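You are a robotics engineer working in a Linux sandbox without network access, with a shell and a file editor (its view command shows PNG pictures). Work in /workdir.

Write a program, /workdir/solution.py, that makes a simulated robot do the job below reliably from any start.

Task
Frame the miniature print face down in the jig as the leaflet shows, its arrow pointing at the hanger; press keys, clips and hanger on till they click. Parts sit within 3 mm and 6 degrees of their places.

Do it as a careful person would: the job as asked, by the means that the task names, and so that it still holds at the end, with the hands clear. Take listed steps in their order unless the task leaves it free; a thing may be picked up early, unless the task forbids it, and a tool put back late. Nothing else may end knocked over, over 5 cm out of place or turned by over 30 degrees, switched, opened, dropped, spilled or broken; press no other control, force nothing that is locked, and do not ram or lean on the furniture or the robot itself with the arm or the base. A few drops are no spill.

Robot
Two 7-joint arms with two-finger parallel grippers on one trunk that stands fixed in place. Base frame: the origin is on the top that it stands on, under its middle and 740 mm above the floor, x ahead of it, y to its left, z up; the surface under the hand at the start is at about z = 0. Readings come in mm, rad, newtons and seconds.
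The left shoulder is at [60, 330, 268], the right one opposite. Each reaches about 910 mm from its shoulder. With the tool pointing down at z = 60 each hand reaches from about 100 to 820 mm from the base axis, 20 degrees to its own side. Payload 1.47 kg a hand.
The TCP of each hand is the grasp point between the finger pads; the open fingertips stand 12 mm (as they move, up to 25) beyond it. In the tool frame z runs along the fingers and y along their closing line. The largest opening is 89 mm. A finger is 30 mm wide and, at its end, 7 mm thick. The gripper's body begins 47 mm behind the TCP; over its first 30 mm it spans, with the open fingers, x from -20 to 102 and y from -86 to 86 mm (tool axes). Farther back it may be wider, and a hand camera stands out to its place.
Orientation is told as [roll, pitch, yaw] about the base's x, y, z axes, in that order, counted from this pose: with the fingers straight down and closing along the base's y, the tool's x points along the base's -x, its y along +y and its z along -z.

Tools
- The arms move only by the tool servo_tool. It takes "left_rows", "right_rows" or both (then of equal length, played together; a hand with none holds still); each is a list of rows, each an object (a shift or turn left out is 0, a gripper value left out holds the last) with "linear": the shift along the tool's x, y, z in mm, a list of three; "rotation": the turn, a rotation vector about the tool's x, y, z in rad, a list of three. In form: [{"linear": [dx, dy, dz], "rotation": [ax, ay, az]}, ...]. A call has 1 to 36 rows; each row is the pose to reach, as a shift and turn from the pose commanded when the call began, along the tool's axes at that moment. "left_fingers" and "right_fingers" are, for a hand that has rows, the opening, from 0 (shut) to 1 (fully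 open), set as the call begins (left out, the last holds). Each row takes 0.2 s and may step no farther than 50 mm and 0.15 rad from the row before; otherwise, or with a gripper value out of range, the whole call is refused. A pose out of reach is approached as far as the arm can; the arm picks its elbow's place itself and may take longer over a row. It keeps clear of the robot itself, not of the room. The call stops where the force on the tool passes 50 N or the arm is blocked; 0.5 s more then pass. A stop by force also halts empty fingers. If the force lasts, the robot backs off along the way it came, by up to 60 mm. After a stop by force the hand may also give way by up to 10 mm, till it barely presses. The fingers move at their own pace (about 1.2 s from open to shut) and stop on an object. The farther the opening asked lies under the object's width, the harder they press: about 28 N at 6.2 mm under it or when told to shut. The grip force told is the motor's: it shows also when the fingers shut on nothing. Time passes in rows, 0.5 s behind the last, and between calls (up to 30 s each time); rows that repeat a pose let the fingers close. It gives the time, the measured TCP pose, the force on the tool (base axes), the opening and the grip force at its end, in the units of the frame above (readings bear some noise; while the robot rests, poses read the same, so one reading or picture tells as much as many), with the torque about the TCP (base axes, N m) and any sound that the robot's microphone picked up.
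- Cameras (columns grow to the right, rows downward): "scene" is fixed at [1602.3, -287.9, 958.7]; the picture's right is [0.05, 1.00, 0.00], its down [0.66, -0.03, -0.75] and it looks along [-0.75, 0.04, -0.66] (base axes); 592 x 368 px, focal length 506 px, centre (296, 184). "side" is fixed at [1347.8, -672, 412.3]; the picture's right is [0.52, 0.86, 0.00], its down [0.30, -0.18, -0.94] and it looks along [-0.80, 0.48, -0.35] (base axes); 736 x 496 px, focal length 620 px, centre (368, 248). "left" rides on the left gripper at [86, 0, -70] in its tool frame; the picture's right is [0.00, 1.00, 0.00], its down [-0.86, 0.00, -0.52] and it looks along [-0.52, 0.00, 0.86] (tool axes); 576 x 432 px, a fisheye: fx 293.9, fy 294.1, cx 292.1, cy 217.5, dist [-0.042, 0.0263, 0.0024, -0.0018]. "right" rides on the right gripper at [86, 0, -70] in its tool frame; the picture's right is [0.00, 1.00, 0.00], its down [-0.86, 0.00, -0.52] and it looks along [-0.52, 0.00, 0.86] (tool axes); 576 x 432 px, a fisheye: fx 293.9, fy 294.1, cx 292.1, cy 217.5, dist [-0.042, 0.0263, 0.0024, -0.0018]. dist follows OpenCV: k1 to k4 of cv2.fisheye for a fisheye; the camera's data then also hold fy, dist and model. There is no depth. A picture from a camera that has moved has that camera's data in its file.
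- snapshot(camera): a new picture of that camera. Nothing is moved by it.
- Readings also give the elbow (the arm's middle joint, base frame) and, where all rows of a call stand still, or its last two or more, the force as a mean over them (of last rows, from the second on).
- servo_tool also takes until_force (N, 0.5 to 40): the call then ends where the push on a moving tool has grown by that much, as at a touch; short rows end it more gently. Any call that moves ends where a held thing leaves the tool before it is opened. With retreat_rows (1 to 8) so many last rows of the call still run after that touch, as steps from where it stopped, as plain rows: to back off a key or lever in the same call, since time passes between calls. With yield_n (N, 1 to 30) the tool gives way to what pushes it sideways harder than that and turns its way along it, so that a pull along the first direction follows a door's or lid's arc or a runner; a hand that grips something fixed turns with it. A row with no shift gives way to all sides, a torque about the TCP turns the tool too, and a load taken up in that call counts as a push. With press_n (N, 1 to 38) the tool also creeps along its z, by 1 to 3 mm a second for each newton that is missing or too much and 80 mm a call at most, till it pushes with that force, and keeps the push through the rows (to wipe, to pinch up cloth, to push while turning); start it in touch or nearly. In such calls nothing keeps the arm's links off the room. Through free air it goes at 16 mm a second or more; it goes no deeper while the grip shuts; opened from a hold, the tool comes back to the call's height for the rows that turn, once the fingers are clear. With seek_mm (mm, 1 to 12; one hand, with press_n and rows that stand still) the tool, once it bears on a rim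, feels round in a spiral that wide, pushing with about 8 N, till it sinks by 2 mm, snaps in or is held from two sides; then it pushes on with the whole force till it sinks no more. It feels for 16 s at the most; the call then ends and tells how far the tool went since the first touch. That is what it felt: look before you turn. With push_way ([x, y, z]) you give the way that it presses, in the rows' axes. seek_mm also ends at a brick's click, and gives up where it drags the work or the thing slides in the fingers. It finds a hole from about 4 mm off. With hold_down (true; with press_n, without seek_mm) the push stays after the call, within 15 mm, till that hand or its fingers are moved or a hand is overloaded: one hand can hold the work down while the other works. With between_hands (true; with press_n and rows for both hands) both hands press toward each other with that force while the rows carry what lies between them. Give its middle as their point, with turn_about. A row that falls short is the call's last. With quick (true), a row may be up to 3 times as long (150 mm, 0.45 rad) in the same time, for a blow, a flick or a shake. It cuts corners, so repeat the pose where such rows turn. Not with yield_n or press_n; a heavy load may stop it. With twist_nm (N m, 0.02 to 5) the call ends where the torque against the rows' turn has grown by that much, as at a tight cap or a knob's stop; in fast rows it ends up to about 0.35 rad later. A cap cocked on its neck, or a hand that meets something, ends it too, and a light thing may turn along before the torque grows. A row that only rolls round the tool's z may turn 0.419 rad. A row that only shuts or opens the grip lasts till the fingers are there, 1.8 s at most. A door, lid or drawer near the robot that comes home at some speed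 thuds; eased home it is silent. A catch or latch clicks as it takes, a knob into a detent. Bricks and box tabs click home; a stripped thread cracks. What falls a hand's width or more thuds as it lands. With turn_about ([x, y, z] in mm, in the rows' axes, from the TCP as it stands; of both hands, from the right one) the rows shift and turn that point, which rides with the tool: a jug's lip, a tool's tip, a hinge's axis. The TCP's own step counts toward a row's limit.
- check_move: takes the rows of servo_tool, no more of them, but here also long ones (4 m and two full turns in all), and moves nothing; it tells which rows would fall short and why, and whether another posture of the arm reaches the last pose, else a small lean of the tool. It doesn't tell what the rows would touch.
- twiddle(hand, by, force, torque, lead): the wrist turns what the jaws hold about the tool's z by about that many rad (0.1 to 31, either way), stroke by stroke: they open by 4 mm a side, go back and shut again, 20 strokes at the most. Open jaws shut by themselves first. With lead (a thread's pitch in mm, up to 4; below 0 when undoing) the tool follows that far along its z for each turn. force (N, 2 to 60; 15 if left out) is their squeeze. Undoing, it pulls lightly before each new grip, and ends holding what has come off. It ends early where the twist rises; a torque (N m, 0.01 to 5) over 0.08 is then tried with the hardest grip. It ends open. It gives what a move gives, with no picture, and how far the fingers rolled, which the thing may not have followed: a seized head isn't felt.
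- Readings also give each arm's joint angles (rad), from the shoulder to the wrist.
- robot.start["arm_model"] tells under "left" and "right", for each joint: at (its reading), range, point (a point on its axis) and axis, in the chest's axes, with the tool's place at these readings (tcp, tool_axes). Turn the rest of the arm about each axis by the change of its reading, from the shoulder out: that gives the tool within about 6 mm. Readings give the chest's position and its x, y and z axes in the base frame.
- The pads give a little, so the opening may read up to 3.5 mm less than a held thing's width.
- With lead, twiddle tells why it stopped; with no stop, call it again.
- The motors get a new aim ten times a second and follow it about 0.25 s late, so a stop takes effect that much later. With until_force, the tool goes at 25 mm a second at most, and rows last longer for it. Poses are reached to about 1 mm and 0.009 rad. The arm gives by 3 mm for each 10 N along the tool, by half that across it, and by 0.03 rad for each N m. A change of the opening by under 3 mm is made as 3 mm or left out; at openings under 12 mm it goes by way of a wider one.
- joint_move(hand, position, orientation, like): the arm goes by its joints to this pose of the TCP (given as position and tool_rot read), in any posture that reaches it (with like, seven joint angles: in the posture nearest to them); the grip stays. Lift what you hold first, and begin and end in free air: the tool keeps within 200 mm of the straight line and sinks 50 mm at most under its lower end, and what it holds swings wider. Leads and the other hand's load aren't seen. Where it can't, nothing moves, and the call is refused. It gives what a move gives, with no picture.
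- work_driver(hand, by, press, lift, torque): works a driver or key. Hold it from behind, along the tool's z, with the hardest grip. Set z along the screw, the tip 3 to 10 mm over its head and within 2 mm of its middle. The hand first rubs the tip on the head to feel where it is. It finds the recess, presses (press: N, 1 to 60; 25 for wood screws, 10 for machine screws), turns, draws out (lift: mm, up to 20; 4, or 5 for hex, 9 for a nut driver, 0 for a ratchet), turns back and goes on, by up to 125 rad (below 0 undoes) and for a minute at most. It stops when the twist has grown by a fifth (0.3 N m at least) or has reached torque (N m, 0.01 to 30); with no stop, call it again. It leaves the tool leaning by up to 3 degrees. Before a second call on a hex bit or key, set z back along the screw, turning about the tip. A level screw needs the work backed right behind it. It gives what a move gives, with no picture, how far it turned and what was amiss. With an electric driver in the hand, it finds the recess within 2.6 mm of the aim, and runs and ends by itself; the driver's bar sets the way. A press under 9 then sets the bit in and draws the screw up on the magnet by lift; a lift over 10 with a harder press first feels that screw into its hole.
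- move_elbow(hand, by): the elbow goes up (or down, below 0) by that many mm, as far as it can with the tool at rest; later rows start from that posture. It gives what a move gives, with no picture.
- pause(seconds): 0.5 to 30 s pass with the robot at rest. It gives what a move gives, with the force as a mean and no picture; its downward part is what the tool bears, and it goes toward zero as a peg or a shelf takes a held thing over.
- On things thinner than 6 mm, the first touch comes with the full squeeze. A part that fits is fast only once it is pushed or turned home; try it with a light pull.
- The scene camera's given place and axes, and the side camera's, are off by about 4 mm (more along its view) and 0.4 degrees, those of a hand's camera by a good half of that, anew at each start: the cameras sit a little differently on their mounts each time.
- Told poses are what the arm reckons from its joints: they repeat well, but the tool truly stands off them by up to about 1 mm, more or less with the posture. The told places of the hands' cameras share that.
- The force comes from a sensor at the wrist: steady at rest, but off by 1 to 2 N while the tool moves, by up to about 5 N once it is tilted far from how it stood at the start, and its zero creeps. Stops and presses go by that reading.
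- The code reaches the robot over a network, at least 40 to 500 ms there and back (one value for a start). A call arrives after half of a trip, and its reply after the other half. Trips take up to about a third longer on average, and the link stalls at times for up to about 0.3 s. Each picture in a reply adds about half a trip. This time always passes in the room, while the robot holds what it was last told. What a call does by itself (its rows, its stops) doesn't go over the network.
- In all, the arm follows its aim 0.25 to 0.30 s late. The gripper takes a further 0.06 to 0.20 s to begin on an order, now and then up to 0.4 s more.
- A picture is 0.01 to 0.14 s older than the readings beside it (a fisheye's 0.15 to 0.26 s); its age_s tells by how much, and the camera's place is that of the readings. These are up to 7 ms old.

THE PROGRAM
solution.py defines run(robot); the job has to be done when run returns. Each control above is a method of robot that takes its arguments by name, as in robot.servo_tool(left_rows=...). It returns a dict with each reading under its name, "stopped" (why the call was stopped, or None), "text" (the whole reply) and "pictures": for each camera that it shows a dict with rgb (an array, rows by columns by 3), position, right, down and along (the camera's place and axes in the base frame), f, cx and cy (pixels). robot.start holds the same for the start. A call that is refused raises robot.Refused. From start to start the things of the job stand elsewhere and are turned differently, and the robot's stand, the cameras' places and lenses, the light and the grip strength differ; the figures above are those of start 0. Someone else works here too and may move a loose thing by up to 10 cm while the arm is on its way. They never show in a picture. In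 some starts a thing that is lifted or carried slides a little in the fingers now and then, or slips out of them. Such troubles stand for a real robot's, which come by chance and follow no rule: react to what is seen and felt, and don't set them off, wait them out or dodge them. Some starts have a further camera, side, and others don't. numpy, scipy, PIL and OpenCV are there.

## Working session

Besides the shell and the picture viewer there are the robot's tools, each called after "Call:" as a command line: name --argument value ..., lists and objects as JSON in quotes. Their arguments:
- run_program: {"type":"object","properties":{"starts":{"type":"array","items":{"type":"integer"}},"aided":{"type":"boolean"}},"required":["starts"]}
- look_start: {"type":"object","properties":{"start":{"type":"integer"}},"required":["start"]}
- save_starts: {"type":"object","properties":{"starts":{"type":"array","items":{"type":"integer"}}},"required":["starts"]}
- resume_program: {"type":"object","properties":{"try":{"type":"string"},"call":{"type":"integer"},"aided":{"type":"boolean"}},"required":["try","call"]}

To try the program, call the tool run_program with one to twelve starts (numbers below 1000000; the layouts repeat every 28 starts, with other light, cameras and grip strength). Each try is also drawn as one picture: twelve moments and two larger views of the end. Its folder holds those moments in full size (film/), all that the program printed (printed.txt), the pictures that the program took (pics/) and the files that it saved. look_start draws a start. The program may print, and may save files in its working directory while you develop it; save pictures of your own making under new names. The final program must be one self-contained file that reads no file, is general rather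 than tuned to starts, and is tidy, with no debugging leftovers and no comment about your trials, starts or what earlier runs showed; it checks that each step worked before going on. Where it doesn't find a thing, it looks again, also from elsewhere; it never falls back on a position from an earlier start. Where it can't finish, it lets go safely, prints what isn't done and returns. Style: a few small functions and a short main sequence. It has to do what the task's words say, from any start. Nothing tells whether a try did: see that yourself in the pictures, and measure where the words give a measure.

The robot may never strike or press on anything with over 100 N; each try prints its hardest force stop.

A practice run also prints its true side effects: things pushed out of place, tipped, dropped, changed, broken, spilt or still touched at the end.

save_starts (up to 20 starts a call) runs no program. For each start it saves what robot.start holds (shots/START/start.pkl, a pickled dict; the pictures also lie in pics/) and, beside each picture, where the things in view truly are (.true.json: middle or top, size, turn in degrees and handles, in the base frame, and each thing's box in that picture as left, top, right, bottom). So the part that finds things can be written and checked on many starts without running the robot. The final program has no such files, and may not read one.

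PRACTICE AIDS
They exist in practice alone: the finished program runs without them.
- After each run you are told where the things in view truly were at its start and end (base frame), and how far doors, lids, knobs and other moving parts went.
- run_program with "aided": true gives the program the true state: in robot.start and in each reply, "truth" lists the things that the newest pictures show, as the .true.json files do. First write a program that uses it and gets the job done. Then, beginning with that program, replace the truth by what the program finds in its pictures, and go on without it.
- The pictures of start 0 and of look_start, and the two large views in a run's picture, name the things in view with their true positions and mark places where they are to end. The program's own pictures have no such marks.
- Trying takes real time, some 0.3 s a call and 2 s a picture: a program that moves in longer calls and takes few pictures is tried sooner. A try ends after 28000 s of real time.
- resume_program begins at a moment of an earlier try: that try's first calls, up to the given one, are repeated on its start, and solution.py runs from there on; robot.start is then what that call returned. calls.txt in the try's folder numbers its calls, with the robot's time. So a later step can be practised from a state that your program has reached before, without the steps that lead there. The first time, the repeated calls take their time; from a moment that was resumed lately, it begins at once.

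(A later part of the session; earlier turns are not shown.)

View /tmp/a.png

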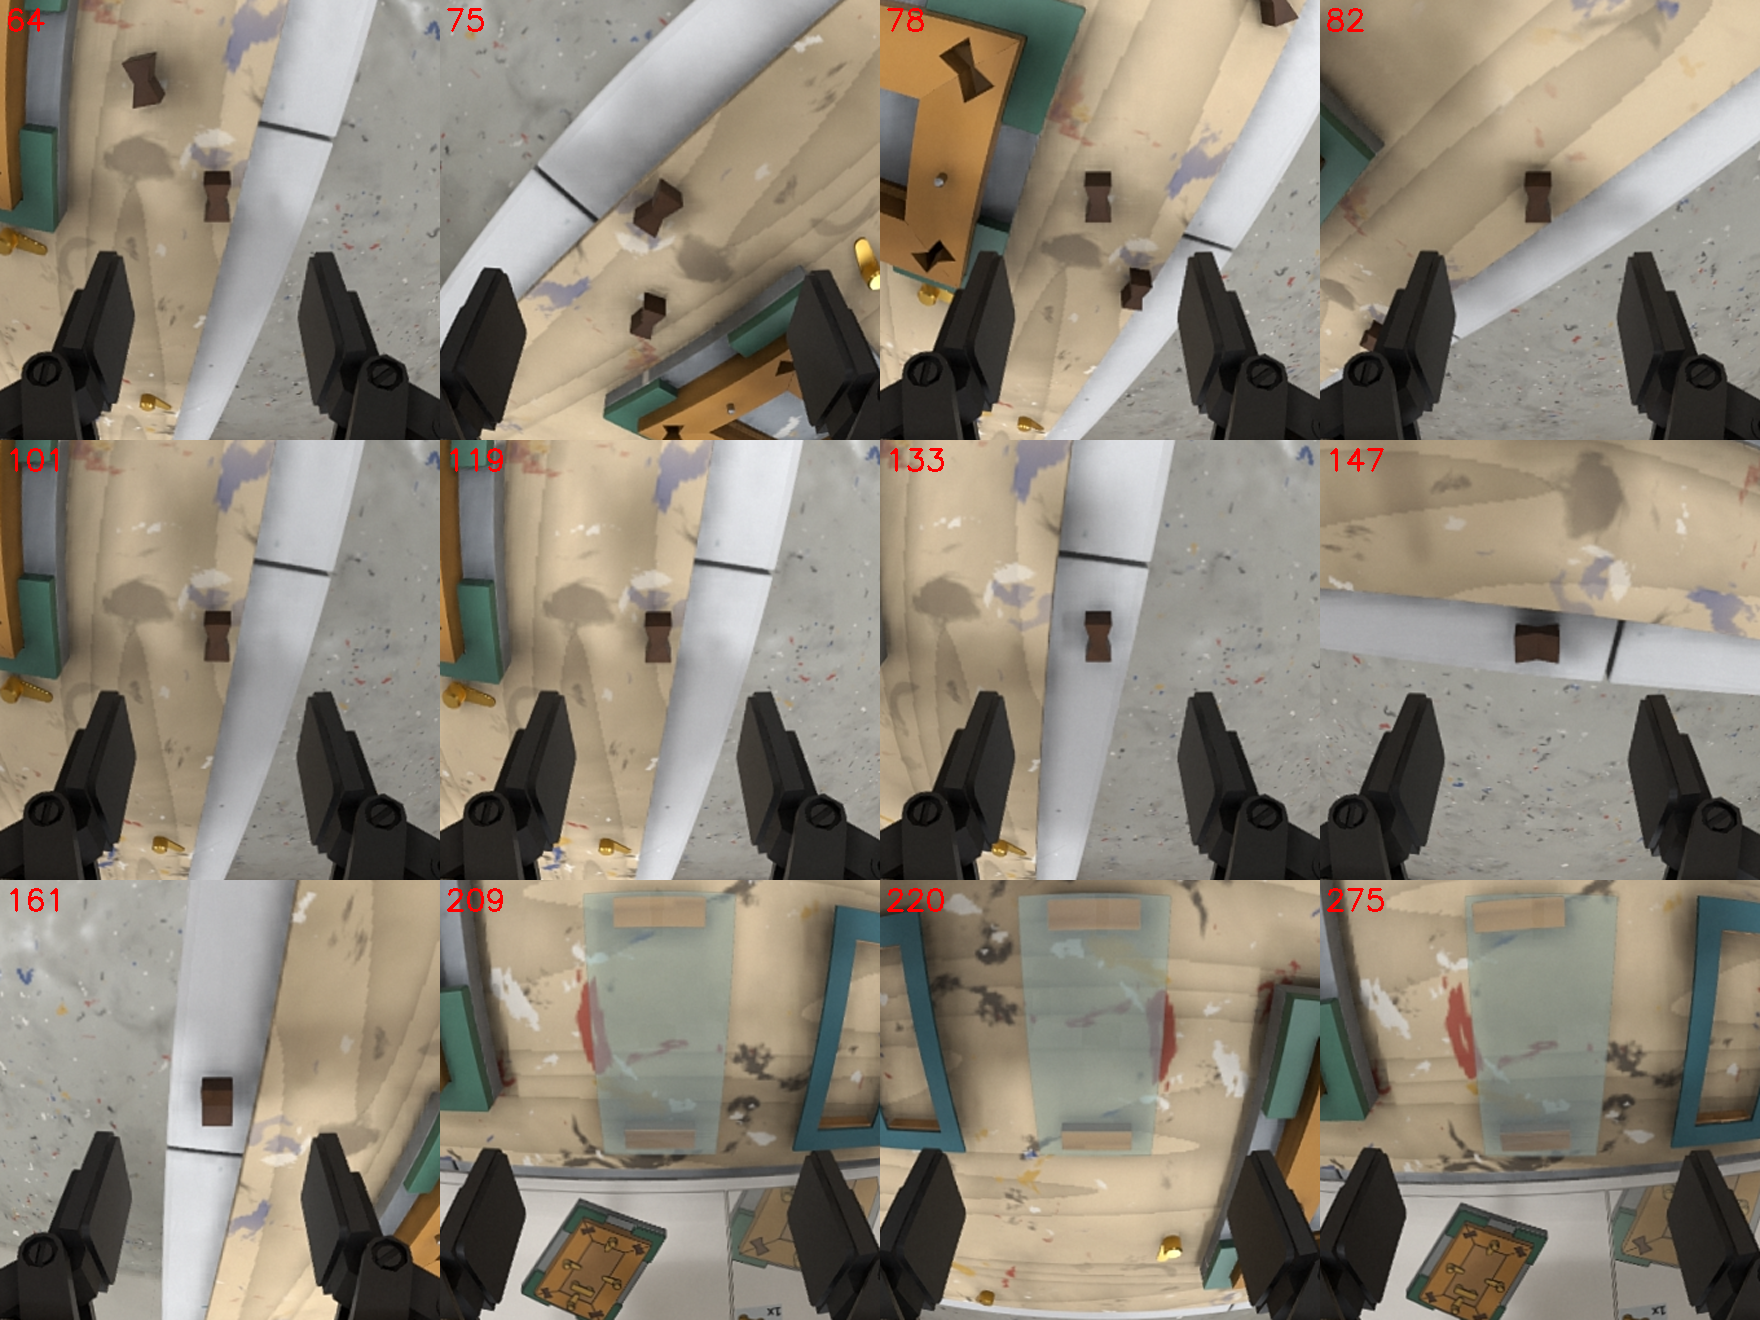

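```bash
cd /workdir; ls; ls dev; wc -l dev/p*.py; cat dev/p4_arm.py
```

```text
__pycache__
bak_027
bak_028
bak_033
bak_035
bak_036
bak_040
bak_044
dev
pics
runs
shots
solution.py
start0
clean.py
coarse.pkl
data.py
e_clip.py
e_flat.py
e_jm.py
e_reach.py
e_steps.py
e_topple.py
e_turn.py
ed.py
exp_head.py
f.sh
fingers0.py
fit0.py
head.py
kin0.py
lib.py
looks.py
mk.sh
mkexp.py
mkfinal.py
p1_geom.py
p2_view.py
p3_find.py
p4_arm.py
p5_survey.py
p6_parts.py
p7_bench.py
p8_steps.py
p9_main.py
sheet.py
sm.py
sol.py
st.py
t.py
t1.py
t2.py
t3.py
t4.py
t5.py
t6.py
t7.py
t8.py
t9.py
t_arm.py
t_coarse.py
t_far.py
t_find.py
t_links.py
t_rail.py
t_surv.py
t_survey.py
tr.py
x24.pkl
   204 dev/p1_geom.py
   152 dev/p2_view.py
    93 dev/p3_find.py
   201 dev/p4_arm.py
    65 dev/p5_survey.py
   333 dev/p6_parts.py
   538 dev/p7_bench.py
   286 dev/p8_steps.py
   108 dev/p9_main.py
  1980 total


# ---------------------------------------------------------------- arms

HAND_TO_TOOL = np.diag([1.0, -1.0, -1.0, 1.0])
ROW_TIME = 0.2
ROOMY = 25.0
SAFE_Z = 66.0
TWISTS = (0.0, -0.5, 0.5, -1.0, -1.5, -1.9)
FINGERTIPS = np.array(list(product((-15, 15), (-40, 40), (-25,))), float)
HAND_BALLS = np.array([(0, 55, 62, 34), (0, -55, 62, 34), (0, 0, 110, 55), (82, 0, 76, 30), (50, 0, 90, 36),
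                       (0, 45, 20, 18), (0, -45, 20, 18)], float)


class Arm:
    """One arm: its model, its last readings and the pose that it was last told to take."""

    def __init__(self, robot, side):
        self.robot, self.side, self.leaflet = robot, side, None
        self.model = {name: np.array(value) for name, value in robot.start["arm_model"][side].items()}
        self.chest = frame(robot.start["chest position"], np.transpose(robot.start["chest axes"]))
        self.shoulder = apply(self.chest, self.model["point"][0])
        self.clicks = 0
        self._note(robot.start)
        self.goal, self.load, self.held = self.hand, FINGERTIPS, None
        self.mount, self.offsets = CAMERA_IN_HAND, []

    def _note(self, reply):
        self.text, self.stopped = reply["text"], reply["stopped"]
        self.clicks += any(line.startswith("heard") and ("snap" in line or "click" in line) for line in self.text.splitlines())
        self.joints = np.array(reply[self.side + "_joint angles"])
        self.opening = reply[self.side + "_gripper_width"]
        self.squeeze = reply[self.side + "_finger_force"]
        self.force = np.array(reply[self.side + "_contact_force"])
        roll, pitch, yaw = reply[self.side + "_tool_rot"]
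        self.hand = pose(*reply[self.side + "_position"], yaw, pitch, roll) @ pose(yaw=np.pi)

    def _chain(self, joints):
        """Points and axes of the joints, and the hand's pose."""
        link, points, axes = self.chest, [], []
        for point, axis, turn in zip(self.model["point"], self.model["axis"], joints - self.model["at"]):
            points.append(apply(link, point))
            axes.append(link[:3, :3] @ axis)
            rotation = cv2.Rodrigues(axis * turn)[0]
            link = link @ frame(point - rotation @ point, rotation)
        tool = frame(self.model["tcp"], self.model["tool_axes"].T)
        return np.array(points), np.array(axes), link @ tool @ HAND_TO_TOOL

    def _solve(self, hand, joints):
        """Joint angles for a pose, with the upper arm's twist left as it is. None if out of reach."""
        for _ in range(40):
            points, axes, now = self._chain(joints)
            miss = np.r_[(hand - now)[:3, 3] / 300, cv2.Rodrigues(hand[:3, :3] @ now[:3, :3].T)[0].ravel()]
            if np.linalg.norm(miss) < 1e-3:
                middle = self.model["range"].mean(1)
                joints = middle + wrap(joints - middle)
                inside = (abs(joints - middle) < self.model["range"][:, 1] - middle - 0.06).all()
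                return joints if inside and joints[3] > 0.62 else None
            slopes = np.c_[np.cross(axes, now[:3, 3] - points) / 300, axes].T * (np.arange(7) != 2)
            change = slopes.T @ np.linalg.solve(slopes @ slopes.T + 1e-3 * np.eye(6), miss)
            joints = joints + change / max(1, 2 * abs(change).max())
        return None

    def _balls(self, joints):
        """Balls (middle, radius) that enclose the arm and the hand."""
        (shoulder, _, bend, elbow, wrist, _, flange), (_, side, upper, hinge, fore, across, _), hand = self._chain(joints)
        root = wrist + fore * ((elbow - wrist) @ fore)
        limbs = ((shoulder + 75 * side, shoulder + 65 * side + 85 * upper, 58), (shoulder + 65 * side + 40 * upper, shoulder + 130 * upper, 54),
                 (shoulder + 80 * upper, bend - 20 * upper, 52), (elbow + 15 * hinge, elbow - 70 * hinge, 55),
                 (elbow - 70 * hinge, root + 50 * fore, 55), (root + 50 * fore, wrist, 52),
                 (wrist + 55 * across, wrist - 55 * across, 48), (wrist, flange, 55))
        return np.vstack([np.c_[np.linspace(start, end, 8), np.full(8, radius)] for start, end, radius in limbs]
                         + [np.c_[apply(hand, HAND_BALLS[:, :3]), HAND_BALLS[:, 3]]])

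    def clearance(self, joints):
        """Gap between the arm and the leaflet, the trunk's pole or the board."""
        balls = self._balls(joints)
        local = apply(inv(self.leaflet), balls[:, :3])
        nearest = leaflet_points(np.clip(local[:, 1], -LEAFLET_SIZE[0] / 2, LEAFLET_SIZE[0] / 2),
                                 np.clip(local @ leaflet_points(0.0, 1.0), 0, LEAFLET_SIZE[1]))
        gaps = np.min([np.linalg.norm(local - nearest, axis=1), np.hypot(*balls[:, :2].T) - 45], 0) - balls[:, 3]
        return min(gaps.min(), (balls[:-2, 2] - balls[:-2, 3]).min() - BOARD_Z)

    def posture(self, hand, sink):
        """The elbow-up posture that keeps clearest of the room at a pose and so far under it, and that clearance."""
        sign = 1 if self.side == "right" else -1
        bearing = np.arctan2(*(hand[:2, 3] - self.shoulder[:2])[::-1])
        best, widest = None, -6.0
        for twist in TWISTS:
            seed = np.array([sign * bearing - twist, 0.3, twist, 1.9, 0, 1.0, sign * wrap(bearing - yaw_of(hand))])
            low = self._solve(raised(hand, -sink), seed)
            high = None if low is None else self._solve(hand, low)
            if high is not None and abs(high - low).max() < 0.6 + sink / 200:
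                gap = min(self.clearance(low), self.clearance(high))
                if gap > widest + 1:
                    best, widest = high, gap
            if widest > ROOMY:
                break
        return best, widest

    def room(self, hand, rise=0.0):
        """The clearance at a pose and up to so far over it; very low where it is out of reach."""
        joints, gap = self.posture(raised(hand, rise), rise)
        return -1e3 if joints is None or joints[3] < 0.72 else min(gap, ROOMY)

    def glide(self, target, speed=150.0, hold=0, opening=None, **options):
        """Straight move at about that many mm a second, then so many rows at rest."""
        while True:
            move = six_of(inv(self.goal @ HAND_TO_TOOL) @ target @ HAND_TO_TOOL)
            count = int(max(np.linalg.norm(move[:3]) / (speed * ROW_TIME), np.linalg.norm(move[3:]) / 0.13)) + 1
            shares = np.minimum(np.arange(1, min(count + hold, 36) + 1) / count, 1)
            rows = [{"linear": list(move[:3] * share), "rotation": list(move[3:] * share)} for share in shares]
            fingers = {} if opening is None else {self.side + "_fingers": float(np.clip(opening / FULL_OPEN, 0, 1))}
            self._note(self.robot.servo_tool(**{self.side + "_rows": rows}, **fingers, **options))
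            if "press_n" in options or "measured one" in self.text:
                self.goal = self.hand
            elif self.stopped:
                way, gone = (target - self.goal)[:3, 3], (self.hand - self.goal)[:3, 3]
                self.goal = between(self.goal, target, gone @ way / max(way @ way, 1e-6))
            else:
                self.goal = between(self.goal, target, shares[-1])
            if self.stopped or shares[-1] == 1:
                return not self.stopped

    def shift(self, x=0.0, y=0.0, z=0.0, **options):
        return self.glide(pose(x, y, z) @ self.goal, **options)

    def set_opening(self, opening):
        self.glide(self.goal, hold=2 + int(abs(opening - self.opening) / 14), opening=opening)

    def correct(self, target):
        """Goes to a nearby pose by a detour, as the motors ignore steps of under a millimetre."""
        self.glide(pose(3, 3, 5) @ target @ pose(yaw=0.02))
        self.glide(target, hold=2)

    def touch_down(self, depth):
        """Goes down till the tool touches something, by that much at the most."""
        self.shift(z=-depth, speed=15, until_force=3, hold=1)

    def press(self, *forces):
        """Pushes straight down with each force in turn, till something clicks, and eases off again."""
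        clicks = self.clicks
        for force in forces:
            self.glide(self.goal, hold=6, press_n=force, yield_n=1)
            print('  press', force, self.hand[:3, 3], self.force)
            if self.clicks > clicks:
                break
        self.glide(self.goal, hold=5 + int(force / 12), press_n=1, yield_n=1)

    def _lowest(self, hand):
        return apply(hand, self.load)[:, 2].min()

    def _swing(self, joints, end, splits=2):
        """Goes to a pose by the joints. Where that is refused it goes in halves, or at last in a straight line."""
        angles = Rotation.from_matrix((end @ pose(yaw=np.pi))[:3, :3]).as_euler("xyz")
        try:
            self._note(self.robot.joint_move(hand=self.side, position=list(end[:3, 3]), orientation=list(angles), like=list(joints)))
        except self.robot.Refused:
            print('  refused', splits, self.joints, joints)
            if not splits:
                return self.glide(end)
            middle = (self.joints + joints) / 2
            return self._swing(middle, self._chain(middle)[2], splits - 1) and self._swing(joints, end, splits - 1)
        self.goal = self.hand if self.stopped else end
        return not self.stopped

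    def route(self, target, sink=0.0, floor=SAFE_Z):
        """The lowest clear way to a pose, as its raised start, its raised end and the joints there; or None."""
        for rise in (0, 20, 45, 80, 130, 200, 300):
            start, end = (raised(place, max(0, floor + rise - self._lowest(place))) for place in (self.goal, target))
            first, last = self._solve(start, self.joints), self.posture(end, sink + (end - target)[2, 3])[0]
            if last is None:
                continue
            path = np.linspace(self.joints if first is None else first, last, 16)[1:]
            least = 0.8 * min(self.clearance(path[0]), self.clearance(last), ROOMY) - 1
            if all(self._lowest(self._chain(joints)[2]) > floor - 6 and self.clearance(joints) > least for joints in path):
                return start, end, last
        return None

    def travel(self, target, sink=0.0, floor=SAFE_Z):
        """Goes to a pose from which the hand can sink by that much, with fingers and load above the floor height on the way."""
        route = self.route(target, sink, floor)
        if route is None:
            raise Trouble("no clear way for the %s arm" % self.side)
        start, end, joints = route
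        risen = start[2, 3] < self.goal[2, 3] + 1 or self.glide(start)
        if not (risen and self._swing(joints, end) and self.glide(target, hold=2)):
            raise Trouble("the %s arm was stopped on its way" % self.side)

    def look(self):
        """A picture. The camera's told place is steadier than the hand's, but stands off it by a fixed shift."""
        picture = self.robot.snapshot(camera=self.side)["pictures"][self.side]
        self.offsets.append((camera_place(picture) @ inv(CAMERA_IN_HAND) - self.hand)[:3, 3])
        return View(picture, self.mount, self.opening, np.mean(self.offsets, 0))


def camera_pose(point, distance, yaw, lean):
    """Hand pose whose camera looks at the point from the side that yaw tells, leaning so far from the vertical."""
    hand = pose(yaw=yaw, pitch=lean - np.arcsin(-CAMERA_IN_HAND[0, 2]))
    camera = hand @ CAMERA_IN_HAND
    return pose(*(point - camera[:3, 3] - distance * camera[:3, 2])) @ hand
```

```bash
cd /workdir; cat dev/p7_bench.py
```

```text
# ---------------------------------------------------------------- the bench

LEFT_PARK = pose(350, 330, 330, yaw=-0.6 * np.pi)
RIGHT_PARK = pose(80, -130, 150, np.pi / 2)
HOVER = 50.0
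TILTS = (0.0, 0.3, 0.5, 0.7, 0.85, 1.0)


class Bench:
    """The two arms, the jig and all that is known about the parts. trails tells where each kind was last moved from and to,
    misses in which poses the hand has tried something that didn't get it any further."""

    def __init__(self, robot):
        self.robot, self.right, self.left = robot, Arm(robot, "right"), Arm(robot, "left")
        self.jig = self.board = None
        self.fitted, self.loose, self.rests, self.misses = [], [], [], []
        self.trails = {kind: [] for kind in KIT}
        self.surveys, self.depth_error, self.flaws = 0, 0.0, []

    def find_place(self):
        """Finds the jig and the leaflet. Where the hands hide the jig, they rise and the cameras look again."""
        pictures = self.robot.start["pictures"]
        for _ in range(3):
            views = [View(picture, opening=FULL_OPEN if name in ("left", "right") else None) for name, picture in pictures.items()]
            jig = find_jig(views)
            if jig is not None:
                break
            self.left.shift(y=60, z=70, hold=2)
            self.right.shift(z=70, hold=2)
            pictures = {name: self.robot.snapshot(camera=name)["pictures"][name] for name in pictures}
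        else:
            raise Trouble("the jig is not in sight")
        self.left.leaflet = self.right.leaflet = find_leaflet(views, jig)
        self.left.travel(LEFT_PARK, floor=170)
        self.jig = calibrate(self.right, jig)
        self.board, self.fitted = self.jig @ pose(-JIG_ON_BOARD), [Part(PLATE, self.jig)]
        self.left.leaflet = self.right.leaflet = measure_leaflet(self.right)

    def survey(self):
        """Looks over the whole board, each time from another side, for the loose parts that aren't where they were."""
        self.right.set_opening(FULL_OPEN)
        views = survey_views(self.right, self.board, (0, 1.3, -0.6, 0.6, -1.3)[self.surveys % 5])
        self.follow_jig(best_views(views, self.jig[:3, 3], 4))
        gone = [part for part in self.fitted if self.pushed_out(part, views)] + [part for part in self.loose if self.moved(part, views)]
        for part in gone:
            (self.loose if part in self.loose else self.fitted).remove(part)
            self.trails[part.kind.family] = [part.place] + self.trails[part.kind.family][:2]
        print('gone', [part.kind.name for part in gone])
        for kind in filter(self.missing, KIT):
            for find in candidates(kind, views, self.board, self.loose + self.fitted, self.trails[kind]):
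                self.loose += [self.recognised(part, gone) for part in self.confirmed(find, views)]
                if not self.missing(kind):
                    break
        self.surveys += 1
        print('survey', ' '.join('%s:%.2f' % (p.kind.name[:8], p.score) for p in self.loose if p.kind is not BLOCK), 'missing', [k.name for k in KIT if k is not BLOCK and self.missing(k)])

    def follow_jig(self, views):
        """The jig stands loose on the board. Where it has been pushed, all that is fitted in it has gone along."""
        seeds = [self.jig] + [self.jig @ pose(x, y, yaw=turn) for x, y, turn in TRIALS[1:9, :3] * (12, 12, 0.12)]
        best = max(narrowed(views, JIG, seeds, (7, 7, 0, 0, 0, 0.06)), key=lambda found: found.support, default=Fit(self.jig))
        shift = best.place @ inv(self.jig)
        print('  jig', best.support, six_of(inv(self.jig) @ best.place)[[0, 1, 5]] * [1, 1, 57])
        if best.support > 0.5 and apart(best.place, self.jig) + 70 * abs(yaw_of(shift)) > 1.2:
            self.jig = best.place
            for part in self.fitted:
                part.place = shift @ part.place

    def missing(self, kind):
        return KIT[kind] > sum(part.kind.family is kind for part in self.loose + self.fitted)

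    def moved(self, part, views):
        """Whether a loose part is no longer at its place. If it is, that place is brought up to date."""
        spread = (3, 3, 0.5, 0, 0, 3 / part.kind.shape.radius)
        found = fit(best_views(views, part.place[:3, 3], 4), part.kind.shape, part.place, spread, self.hiding(part))
        if found.support > 0.68:
            part.place = levelled(found.place)
        return found.support <= 0.68

    def pushed_out(self, part, views):
        """Whether a rail that no key holds yet has left its place in the jig."""
        if part.kind not in RAILS or self.keys_in(part):
            return False
        others = [(other.kind.shape, other.place) for other in self.fitted if other is not part]
        found = fit(best_views(views, part.place[:3, 3], 4), part.kind.shape, part.place, (4, 4, 1, 0.02, 0.02, 0.04), others)
        print('  rail', found.support, six_of(inv(part.place) @ found.place))
        return found.support < 0.45 or apart(found.place, part.place) > 3

    def confirmed(self, find, views):
        """The part that a find turns out to be, in a list; else an empty one. A small part may have fallen, and gets a closer look."""
        if any(mistaken(find, other) for other in self.around(find)):
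            return []
        if self.surveys and find.kind in RAILS + SHEETS and find.support < 0.8:
            fits = resting_fits(find.kind, views, find.place, TRIALS[:9, :3] * (2, 6, 0), self.board, self.around(find))
            find.place = levelled(max(fits + [find], key=lambda found: found.support).place)
        if find.kind is PRINT and any(shows_picture(view, find.place) for view in best_views(views, find.place[:3, 3], 1)):
            find.kind = OVERTURNED[PRINT]
        if not self.surveys or find.kind not in FALLEN:
            return [find] * bool(find.score > (0.17 if find.kind is PANE else 0.28))
        part = examine(self.right, find, self.board, self.around(find))
        if part.kind in FALLEN[KEY] and self.trails[KEY] and apply(inv(part.place), self.trails[KEY][0][:3, 3])[0] > 0:
            part.place = part.place @ pose(yaw=np.pi)
        return [part] * bool(part.score > 0.6 and not any(mistaken(part, other) for other in self.around(part)))

    def recognised(self, part, gone):
        """A part that turns up again just where it was is the same as before."""
        same = [old for old in gone if old.kind.family is part.kind.family and overlap(part, old) > 0.8
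                and np.linalg.norm((old.place - part.place)[:3, 3]) < 2.5]
        return same[0] if same else replace(part, found=self.surveys)

    def hiding(self, part):
        """Shape and pose of all that may hide some of the part."""
        return [(other.kind.shape, other.place) for other in self.around(part) if other.place[2, 3] >= part.place[2, 3] - 6]

    def around(self, part, within=70):
        return [other for other in self.loose + self.fitted if other is not part
                and apart(other.place, part.place) < other.kind.shape.radius + part.kind.shape.radius + within]

    def covers(self, part):
        """The loose parts that lie on this one."""
        return [other for other in self.around(part) if other in self.loose and other.kind is not BLOCK
                and overlap(part, other) > 0.01 and rests_on(other, part)]

    def misgiving(self, hand):
        """A cost for trying once more what has failed."""
        return 35 * sum(apart(hand, miss) < 12 and abs((inv(miss) @ hand)[1, 1]) > 0.98 for miss in self.misses)

    def frame_parts(self, kinds):
        return [part for part in self.fitted if part.kind in kinds]

    def keys_in(self, rail):
        pockets = [rail.place @ pose(end * (rail.kind.shape.high[0] - 16)) for end in (1, -1)]
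        return [key for key in self.loose + self.fitted if key.kind.family is KEY and min(apart(key.place, pocket) for pocket in pockets) < 5
                and abs(key.place[2, 3] - rail.place[2, 3] - 4) < 6]


# ---------------------------------------------------------------- choosing grips and free spots

@dataclass
class Grip:
    """The hand's pose in a part's frame, the part's width there, and how awkward that is."""
    hand: np.ndarray
    width: float
    cost: float = 0.0


def grip_at(x, yaw, tip, width, tilt=0.0):
    """A tilted hand pinches with the fingers' lower corner."""
    corner = pose(-5 / np.tan(2 * tilt), pitch=-tilt) @ pose(15) if tilt else pose()
    return Grip(pose(x, 0, tip, yaw) @ corner @ pose(z=tip_depth(width)), width)


def finger_room(hand, width, others, spare=3.0):
    """How far the fingers, opened by the spare on each side, stay from other parts; negative where they hit one."""
    for margin in (0.5, 2, 4, 6):
        slabs = [(15, width / 2, 7, 0), (15, width / 2, 7, 8), (9, width / 2, 14, 13), (18, width / 2, 21, 32), (22, 0, 70, 68)]
        points = np.array([(x, side * y, up - tip_depth(width)) for half, inner, thick, up in slabs for side in (1, -1)
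                           for x in np.linspace(-half - margin, half + margin, 11)
                           for y in np.linspace(inner + 1, inner + spare + thick + margin, 6)])
        points = apply(hand, points)
        for other in others:
            local = apply(inv(other.place), points)
            if (local[:, 2] < other.kind.shape.span(local)[1] + 0.2).any():
                return margin - 2
    return 6


def awkwardness(arm, hand):
    """A cost for lack of room, at a pose and on the way down to it."""
    return 0.6 * (ROOMY - arm.room(hand, HOVER))


def best_grip(bench, arm, part, grips, seats=()):
    """The least awkward of the grips, for taking the part and bringing it to one of the seats; or None."""
    best = None
    for grip in sorted(grips, key=lambda grip: grip.cost):
        if best and grip.cost >= best.cost:
            break
        tips = apply(part.place @ grip.hand, np.c_[box(15, grip.width / 2), np.full(4, -tip_depth(grip.width))])
        if (tips[:, 2] < heights(tips, bench.board, ()) - 1).any():
            continue
        fingers = finger_room(part.place @ grip.hand, grip.width, bench.around(part))
        cost = grip.cost + 1.5 * (6 - fingers) + bench.misgiving(part.place @ grip.hand)
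        if fingers < 0 or (best and cost >= best.cost):
            continue
        cost += awkwardness(arm, part.place @ grip.hand)
        if cost < 100:
            cost += min([awkwardness(arm, seat @ grip.hand) for seat in seats] or [0])
        if cost < (best.cost if best else 100):
            best = Grip(grip.hand, grip.width, cost)
    return best


def fitting_grips(kind):
    """The part's grips, the cheapest being those that leave most of it in the camera's view."""
    grips = [grip_at(*grip) for grip in kind.grips]
    for grip in grips:
        ahead = inv(grip.hand)[0, 3] - (20 if kind in SHEETS else 0)
        turn = abs(wrap(yaw_of(grip.hand), kind.shape.period if kind is CLIP else np.pi))
        grip.cost = 0.12 * abs(ahead) + 3 * turn + 40 * tilt_of(grip.hand)
    return grips


def towing_grips(arm, part):
    """Grips for which the hand may lean outward, so as to reach far, or stand off the middle of a small part, to keep off a wall."""
    outward = np.arctan2(*(part.place[:2, 3] - arm.shoulder[:2])[::-1])
    grips = []
    for tow, tilt in product(part.kind.tows, TILTS[:1] if part.kind in SHEETS else TILTS):
        turn = abs(wrap(yaw_of(part.place) + tow[1] - outward))
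        cost = 3 * tilt + tilt * turn + 0.1 * abs(tow[0]) + 9 * (tow[3] < 5)
        asides = (0, 10, -10, 17, -17) if part.kind.family in FALLEN and not tilt else (0,)
        if not tilt or turn < 1.3:
            grips += [Grip(grip_at(*tow, tilt).hand @ pose(aside), tow[3], cost + 0.4 * abs(aside)) for aside in asides]
    return grips


def free_spots(bench, held, turns, count):
    """For each turn of a held part so many places where it can be put down, with their costs, the cheapest first.
    The place that it came from is not among them, as it may have hidden something."""
    arm, part, points = held.arm, Part(held.part.kind, held.place()), ground(bench.board, BOARD_HALF, BOARD_Z, 3.0)
    free = heights(points, bench.board, bench.loose + bench.fitted + bench.rests + [held.part]) <= BOARD_Z
    gaps = 3 * cv2.distanceTransform(np.uint8(free), cv2.DIST_L2, 3) * on_board(points, bench.board, 12)
    reach, way = (np.linalg.norm(points[..., :2] - point[:2], axis=2) for point in (arm.shoulder, part.place[:3, 3]))
    spots = []
    for turn in turns:
        yaw = yaw_of(part.place) + turn
        gap = cv2.erode(gaps, np.uint8(pattern(part.kind.shape, yaw - yaw_of(bench.board), 3.0, 5) > 0), borderValue=0)
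        cost = np.where(gap > 7, 0.5 * np.maximum(35 - gap, 0) + 0.05 * np.maximum(abs(reach - 500) - 90, 0) + 0.01 * way + abs(turn), np.inf)
        for _ in range(count):
            row, col = np.unravel_index(cost.argmin(), cost.shape)
            spots.append((cost[row, col], pose(*points[row, col], yaw)))
            cv2.circle(cost, (int(col), int(row)), 9, np.inf, -1)
    return sorted((spot for spot in spots if np.isfinite(spot[0])), key=lambda spot: spot[0])


def spot_for(bench, held):
    """The free spot where the held part is easiest to put down and to take up again."""
    arm, kind, best, least = held.arm, held.part.kind, None, 100
    for cost, spot in free_spots(bench, held, np.arange(-8, 8) * np.pi / 8, 14):
        if cost > least - 3:
            break
        hand = held.hand_for(spot)
        cost += awkwardness(arm, hand) if finger_room(hand, held.width, bench.around(Part(kind, spot))) > 1 else np.inf
        again = cost < least and best_grip(bench, getattr(bench, kind.side), Part(kind, spot), fitting_grips(kind))
        if again and cost + again.cost * (kind not in SHEETS) < least:
            best, least = spot, cost + again.cost * (kind not in SHEETS)
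    print('  spot', least)
    return held.part.place if best is None else best


def tipping_pose(bench, held):
    """A pose in which the hand, tipped far back, can set a fallen part on a free spot."""
    arm = held.arm
    tops = cKDTree(np.vstack([footprint(other, 4.0) + (0, 0, other.kind.shape.height) for other in bench.loose + bench.fitted + bench.rests]))
    for (_, spot), turn in product(free_spots(bench, held, [0], 120), (-1.6, 1.6, -2.1, 2.1, -1.1, 1.1, -2.6)):
        outward = np.arctan2(*(spot[:2, 3] - arm.shoulder[:2])[::-1])
        hand = pose(*spot[:3, 3], outward + turn, -1.12) @ pose(15, 0, tip_depth(held.width))
        gaps = tops.query(apply(hand, HAND_BALLS[:, :3]))[0] - HAND_BALLS[:, 3]
        if on_board(spot[:3, 3], bench.board, 30) and gaps.min() > 4 and arm.room(hand, HOVER) > 12:
            return hand
    raise Trouble("no free spot for the %s" % held.part.kind.name)


# ---------------------------------------------------------------- handling one part

@dataclass
class Held:
    """A part in a hand, its pose in the hand's frame and its width between the fingers."""
    arm: Arm
    part: Part
    in_hand: np.ndarray
    width: float

    def __post_init__(self):
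        shape = self.part.kind.shape
        corners = np.array(list(product(*zip([*shape.low, 0], [*shape.high, shape.height]))))
        self.arm.load, self.arm.held = np.vstack([FINGERTIPS, apply(self.in_hand, corners)]), self

    def hand_for(self, place):
        return place @ inv(self.in_hand)

    def height_over(self, place):
        return (self.place() - place)[2, 3]

    def still_held(self):
        return abs(self.arm.opening - self.width) < 4 and self.arm.squeeze > 4

    def check(self):
        if not self.still_held():
            raise Trouble("the %s is not in the fingers" % self.part.kind.name)

    def locate(self, view):
        """Finds the part in a picture: it sits as it was gripped, or has slid down in the fingers. False if it isn't there."""
        kind, guess = self.part.kind, view.hand @ self.in_hand
        axes, turn = abs(self.in_hand[:3, :3].T), 0.2 if kind is CLIP else 0.015
        steady, slid = (fit([view], kind.shape, raised(guess, -down), np.r_[axes @ shifts, axes @ (0, tip, turn)])
                        for down, shifts, tip in ((0, (2.0, 1.5, 0.4), 0.02), (3.5, (0.6, 1.0, 3.5), 0.08)))
        found = slid if slid.support > steady.support + (0.08 if apart(steady.place, guess) < 1.2 else -0.05) else steady
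        print('  held', 'SLID' if found is slid else '', *['%.2f %s' % (f.support, six_of(inv(guess) @ f.place) * [1, 1, 1, 57, 57, 57]) for f in (steady, slid)])
        clear = found.support > (0.3 if kind is KEY else 0.45)
        if clear:
            self.in_hand = inv(view.hand) @ found.place
        return clear

    def release(self, spare=3.5):
        self.arm.set_opening(self.width + 2 * spare)
        self.arm.load, self.arm.held = FINGERTIPS, None

    def place(self):
        return self.arm.hand @ self.in_hand


def shut_on(arm, kind, width):
    """Sheets are held lightly, lest they buckle."""
    arm.set_opening(width - 2 if kind in SHEETS and kind.family is not BACKING else max(width - 7, 0))


def pick(bench, arm, part, grip):
    """Looks at the part once more, takes it and lifts it."""
    kind, others = part.kind, bench.around(part)
    if arm is bench.left:
        bench.right.travel(bench.jig @ RIGHT_PARK)
    arm.travel(raised(part.place @ grip.hand, HOVER), HOVER)
    arm.set_opening(min(grip.width + 45, FULL_OPEN))
    bench.loose.remove(part)
    bench.trails[kind.family] = [part.place]
    seen = fit([arm.look()], kind.shape, part.place, (5, 5, 0.5 if arm is bench.right else 3, 0, 0, 4 / kind.shape.radius), bench.hiding(part))
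    print('  pick', kind.name, 'support %.2f' % seen.support, six_of(inv(part.place) @ seen.place)[[0, 1, 2, 5]], 'cost %.1f tilt %.1f width %d' % (grip.cost, tilt_of(grip.hand), grip.width), 'twist', arm.joints[2])
    if seen.support < 0.5:
        raise Trouble("the %s is not where it was" % kind.name)
    if arm is bench.right:
        part.place = seen.place
    hand = part.place @ grip.hand
    bench.misses.append(hand)
    spare = 3 + np.clip(finger_room(hand, grip.width, others) - 1.5, 0, 4)
    if kind in SHEETS and tilt_of(grip.hand) > 0.1:
        hand, spare = raised(hand, -2), min(spare, 4)
    arm.glide(raised(hand, 22), opening=grip.width + 2 * spare, hold=4)
    arm.glide(hand, speed=25, until_force=4, hold=1)
    if (arm.hand - part.place @ grip.hand)[2, 3] > 2:
        raise Trouble("the fingers met something beside the %s" % kind.name)
    shut_on(arm, kind, grip.width)
    print('  grip', arm.opening, arm.squeeze, (arm.hand - hand)[:3, 3], 'twist', arm.joints[2])
    held = Held(arm, part, inv(arm.hand) @ part.place, grip.width)
    held.in_hand[1, 3] = inv(grip.hand)[1, 3]
    held.check()
    if kind in SHEETS and abs(part.place[2, 3] - BOARD_Z - BLOCK.shape.height) < 2:
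        bench.rests.append(Part(REST, part.place))
    arm.shift(z=HOVER, speed=80, hold=2)
    held.check()
    if arm is bench.right and not held.locate(arm.look()):
        arm.touch_down(HOVER + 1)
        held.release(5)
        raise Trouble("the %s sits badly in the fingers" % kind.name)
    bench.misses.pop()
    return held


def put_down(bench, held):
    """Sets the held part on a free spot of the board."""
    arm, part = held.arm, held.part
    spot = spot_for(bench, held)
    arm.travel(held.hand_for(raised(spot, 20)), 20)
    held.check()
    arm.touch_down(22)
    print('  put down', (inv(bench.jig) @ spot)[:2, 3], held.height_over(spot))
    held.release(5)
    arm.shift(z=HOVER)
    part.place = spot
    bench.loose.append(part)


def wipe(arm, hand, way, opening=0, floor=SAFE_Z):
    """Feels for the surface at about this pose and draws the fingertips along just over it, by that much or till they meet a stop."""
    arm.set_opening(opening)
    arm.travel(raised(hand, 20), 20, floor)
    arm.touch_down(23)
    start, back = raised(arm.goal, 0.7), -3 * way / np.linalg.norm(way)
    print('  wipe down', (arm.hand - hand)[:3, 3], arm.force)
    arm.shift(*back + (0, 0, 4))
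    arm.glide(pose(*back / 3) @ start, hold=1)
    arm.glide(pose(*way) @ start, speed=20, until_force=5, hold=1)
    print('  wipe', (arm.hand - hand)[:3, 3], way, bool(arm.stopped), arm.force)
    arm.shift(*back)
    arm.shift(z=30)


def plucking_grips(bench, part):
    """A part's pose as if it lay level, and grips in which the fingers stand level around it, however it leans."""
    shape = part.kind.shape
    centre = pose(*(shape.low + shape.high) / 2, shape.height / 2)
    level = pose(*(part.place @ centre)[:3, 3], yaw_of(part.place)) @ inv(centre)
    points = apply(inv(level) @ part.place, shape.edges[:, :3])
    widths = {yaw: 2 * abs(apply(pose(yaw=-yaw), points)[:, 1]).max() for yaw in np.arange(-4, 4) * np.pi / 4}
    grips = [(0, yaw, shape.height / 2 - 2, width + 4) for yaw, width in widths.items()]
    if part.kind in RAILS + SHEETS:
        level[2, 3] = heights(footprint(part), bench.board, bench.around(part)).min()
        grips = both_ways((x, 0, 0.7, np.ptp(points[:, 1]), 0.25) for x in (0, 25, -25, 45, -45))
    return level, [Grip(inv(part.place) @ level @ grip_at(*grip).hand, grip[3], 0.1 * abs(grip[0]) + grip[3] - min(widths.values())) for grip in grips]


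def pushes(bench, part):
    """The ways to push a part with both fingertips, which lean forward lest they climb it: merit, first pose, shift and opening."""
    others, points, grips = bench.around(part, 130), footprint(part, 3.0), plucking_grips(bench, part)[1]
    taken = cKDTree(np.vstack([footprint(other, 4.0)[:, :2] for other in others]))
    for axes, side, aside in product((part.place, bench.jig), np.arange(4) * np.pi / 2, (0, 5, -5, 10, -10, 16, -16)):
        line = pose(*points.mean(0)[:2], 0, yaw_of(axes) + side) @ pose(y=aside)
        local, ahead = apply(inv(line), points), line[:3, 0]
        opening = np.clip(np.ptp(local[:, 1]) - 20 - 2 * abs(aside), 0, 45)
        back = local[:, 0].min() - 5 - 0.25 * part.kind.shape.height
        floor = heights(apply(line, np.c_[box(2, opening / 2 + 7, back), np.zeros(4)]), bench.board, others).max()
        hand = line @ pose(back, 0, floor, np.pi, -0.25) @ pose(15, 0, tip_depth(opening))
        met = local[[np.argmin(local[:, 0] + 50 * (abs(local[:, 1] - y) > 4)) for y in (opening / 2 + 3, -opening / 2 - 3)]]
        fault = 0.3 * abs(aside) + 0.3 * np.ptp(met[:, 0]) + 0.3 * max(floor - local[:, 2].min(), 0)
        rubs = [np.mean(heights(points + length * ahead, bench.board, others) > points[:, 2] + 2) for length in range(0, 121, 5)]
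        for length in range(0, 121, 5) if floor < met[:, 2].min() + 2.5 else ():
            shift, way = pose(*length * ahead), (length + met[:, 0].min() - back) * ahead
            rub = max(rubs[:length // 5 + 1]) - rubs[0]
            if (rub > 0.06 or not on_board(apply(shift, points), bench.board, 3).all()
                    or finger_room(pose(*way) @ raised(hand, 1), opening, others, 0) < 0):
                break
            if length in (20, 35, 55, 85, 120) and finger_room(raised(hand, 1), opening, others, 0) >= 0:
                room = max(finger_room(shift @ part.place @ grip.hand, grip.width, others) for grip in grips[::2])
                gap = np.minimum(taken.query(apply(shift, points)[:, :2])[0], 20).mean()
                yield 4 * min(room, 2) + gap - 0.03 * length - 250 * rub - fault, hand, way, opening


def nudge(bench, part):
    """Pushes a part that the fingers can't get around to where they can."""
    arm = bench.right
    for merit, hand, way, opening in sorted(pushes(bench, part), key=lambda push: bench.misgiving(push[1]) - push[0]):
        if min(arm.room(hand, HOVER), arm.room(pose(*way) @ hand, HOVER)) > 5:
            print('  nudge', part.kind.name, merit, part.place[:3, 3], way)
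            bench.loose.remove(part)
            bench.trails[part.kind.family] = [pose(*way) @ part.place, part.place]
            bench.misses.append(hand)
            return wipe(arm, hand, way, opening)
    raise Trouble("the %s can't be got at" % part.kind.name)


def pluck(bench, part):
    """Takes a part that leans or is hemmed in as well as it can be taken, so that it can settle on a free spot."""
    arm, (level, grips) = bench.right, plucking_grips(bench, part)
    grip = best_grip(bench, arm, part, grips)
    if grip is None and part.kind in SHEETS and footprint(part)[:, 2].min() > BOARD_Z + 4:
        level, grip = part.place, best_grip(bench, arm, part, fitting_grips(part.kind))
    if grip is None:
        return nudge(bench, part)
    hand = part.place @ grip.hand
    bench.loose.remove(part)
    bench.misses.append(hand)
    arm.set_opening(grip.width + 6)
    arm.travel(raised(hand, 25), 25)
    arm.touch_down(28)
    for under in (2, 5, 8) if part.kind in SHEETS else (grip.width,):
        arm.set_opening(grip.width - under)
        if arm.squeeze > 8:
            break
    print('  pluck', part.kind.name, grip.width, arm.opening, arm.squeeze, (arm.hand - hand)[:3, 3])
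    held = Held(arm, part, inv(arm.hand) @ (part.place if part.kind in FALLEN[CLIP] else level), max(arm.opening, 9))
    arm.shift(z=HOVER, speed=80, hold=2)
    held.check()
    put_down(bench, held)


def move_away(bench, part):
    """Takes a part that is in the way, or too far off, to a free spot within easy reach."""
    grip = best_grip(bench, bench.right, part, towing_grips(bench.right, part) + fitting_grips(part.kind))
    if grip is None:
        return pluck(bench, part)
    put_down(bench, pick(bench, bench.right, part, grip))


def set_upright(bench, part):
    """Gives a fallen part a quarter turn toward its base."""
    arm = bench.right
    grip = best_grip(bench, arm, part, fitting_grips(part.kind))
    if grip is None:
        return move_away(bench, part)
    held = pick(bench, arm, part, grip)
    arm.travel(raised(tipping_pose(bench, held), 25), 25)
    held.check()
    arm.touch_down(28)
    print('  tipped', arm.hand[:3, 3], arm.joints, arm.clearance(arm.joints))
    bench.trails[part.kind.family] = [pose(*-60 * arm.hand[:3, 0]) @ held.place()]
    held.release(6)
    arm.shift(z=HOVER)


def tidy(bench):
    """Surveys the board, rights what leans or has fallen over, and takes what is loose out of the rails and off the jig."""
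    for _ in range(9):
        bench.survey()
        small = [part for part in bench.loose if part.kind.family in FALLEN]
        chores = ([(pluck, part) for part in small if tilt_of(part.place) > 0.3]
                  + [(pluck, part) for part in bench.loose if part.kind in SHEETS and part.kind.family is not BACKING and abs(part.place[2, 1]) > 0.1]
                  + [(move_away, key) for rail in bench.loose if rail.kind in RAILS for key in bench.keys_in(rail)]
                  + [(set_upright, part) for part in small if part.kind not in FALLEN]
                  + [(move_away, part) for part in bench.loose if part.kind is not BLOCK and overlap(part, bench.fitted[0]) > 0.05])
        if not chores:
            return
        chore, part = chores[0]
        chore(bench, part)


def take(bench, kind, seats=()):
    """Takes the handiest loose part of the kind, first clearing what lies on it or drawing it nearer."""
    arm, grips = getattr(bench, kind.side), fitting_grips(kind)
    for _ in range(4):
        parts = [part for part in bench.loose if part.kind is kind]
        free = [part for part in parts if not bench.covers(part)]
        options = [(best_grip(bench, arm, part, grips, seats), part) for part in free]
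        grip, part = min(options, key=lambda option: option[0].cost if option[0] else np.inf, default=(None, None))
        if grip and (grip.cost < 10 or kind in SHEETS or arm.room(part.place @ grip.hand) > 15):
            return pick(bench, arm, part, grip)
        tows = [(best_grip(bench, bench.right, part, towing_grips(bench.right, part)), part) for part in free]
        if any(tow for tow, _ in tows):
            move_away(bench, min(tows, key=lambda option: option[0].cost if option[0] else np.inf)[1])
        else:
            move_away(bench, obstacle(bench, kind, parts))
            bench.survey()
    raise Trouble("no %s can be got at" % kind.name)


def obstacle(bench, kind, parts):
    """The loose part that has to give way: the nearest to these, else one of them. One that wasn't found may lie under the backing."""
    movable = [other for other in bench.loose if other.kind is not BLOCK and not bench.covers(other)]
    if parts:
        outline = cKDTree(footprint(parts[0])[:, :2])
        gaps = {other: outline.query(footprint(other)[:, :2])[0].min() + 12 * (other is parts[0]) for other in movable}
        suspects = sorted((other for other in gaps if gaps[other] < 13), key=gaps.get)
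    else:
        hidden = bench.missing(kind.family) and kind not in RAILS
        suspects = [other for other in movable if hidden and other.kind.family is BACKING and other.place[2, 3] > BOARD_Z + 1]
    if not suspects:
        raise Trouble("no %s is in sight and free" % kind.name)
    return suspects[0]
```

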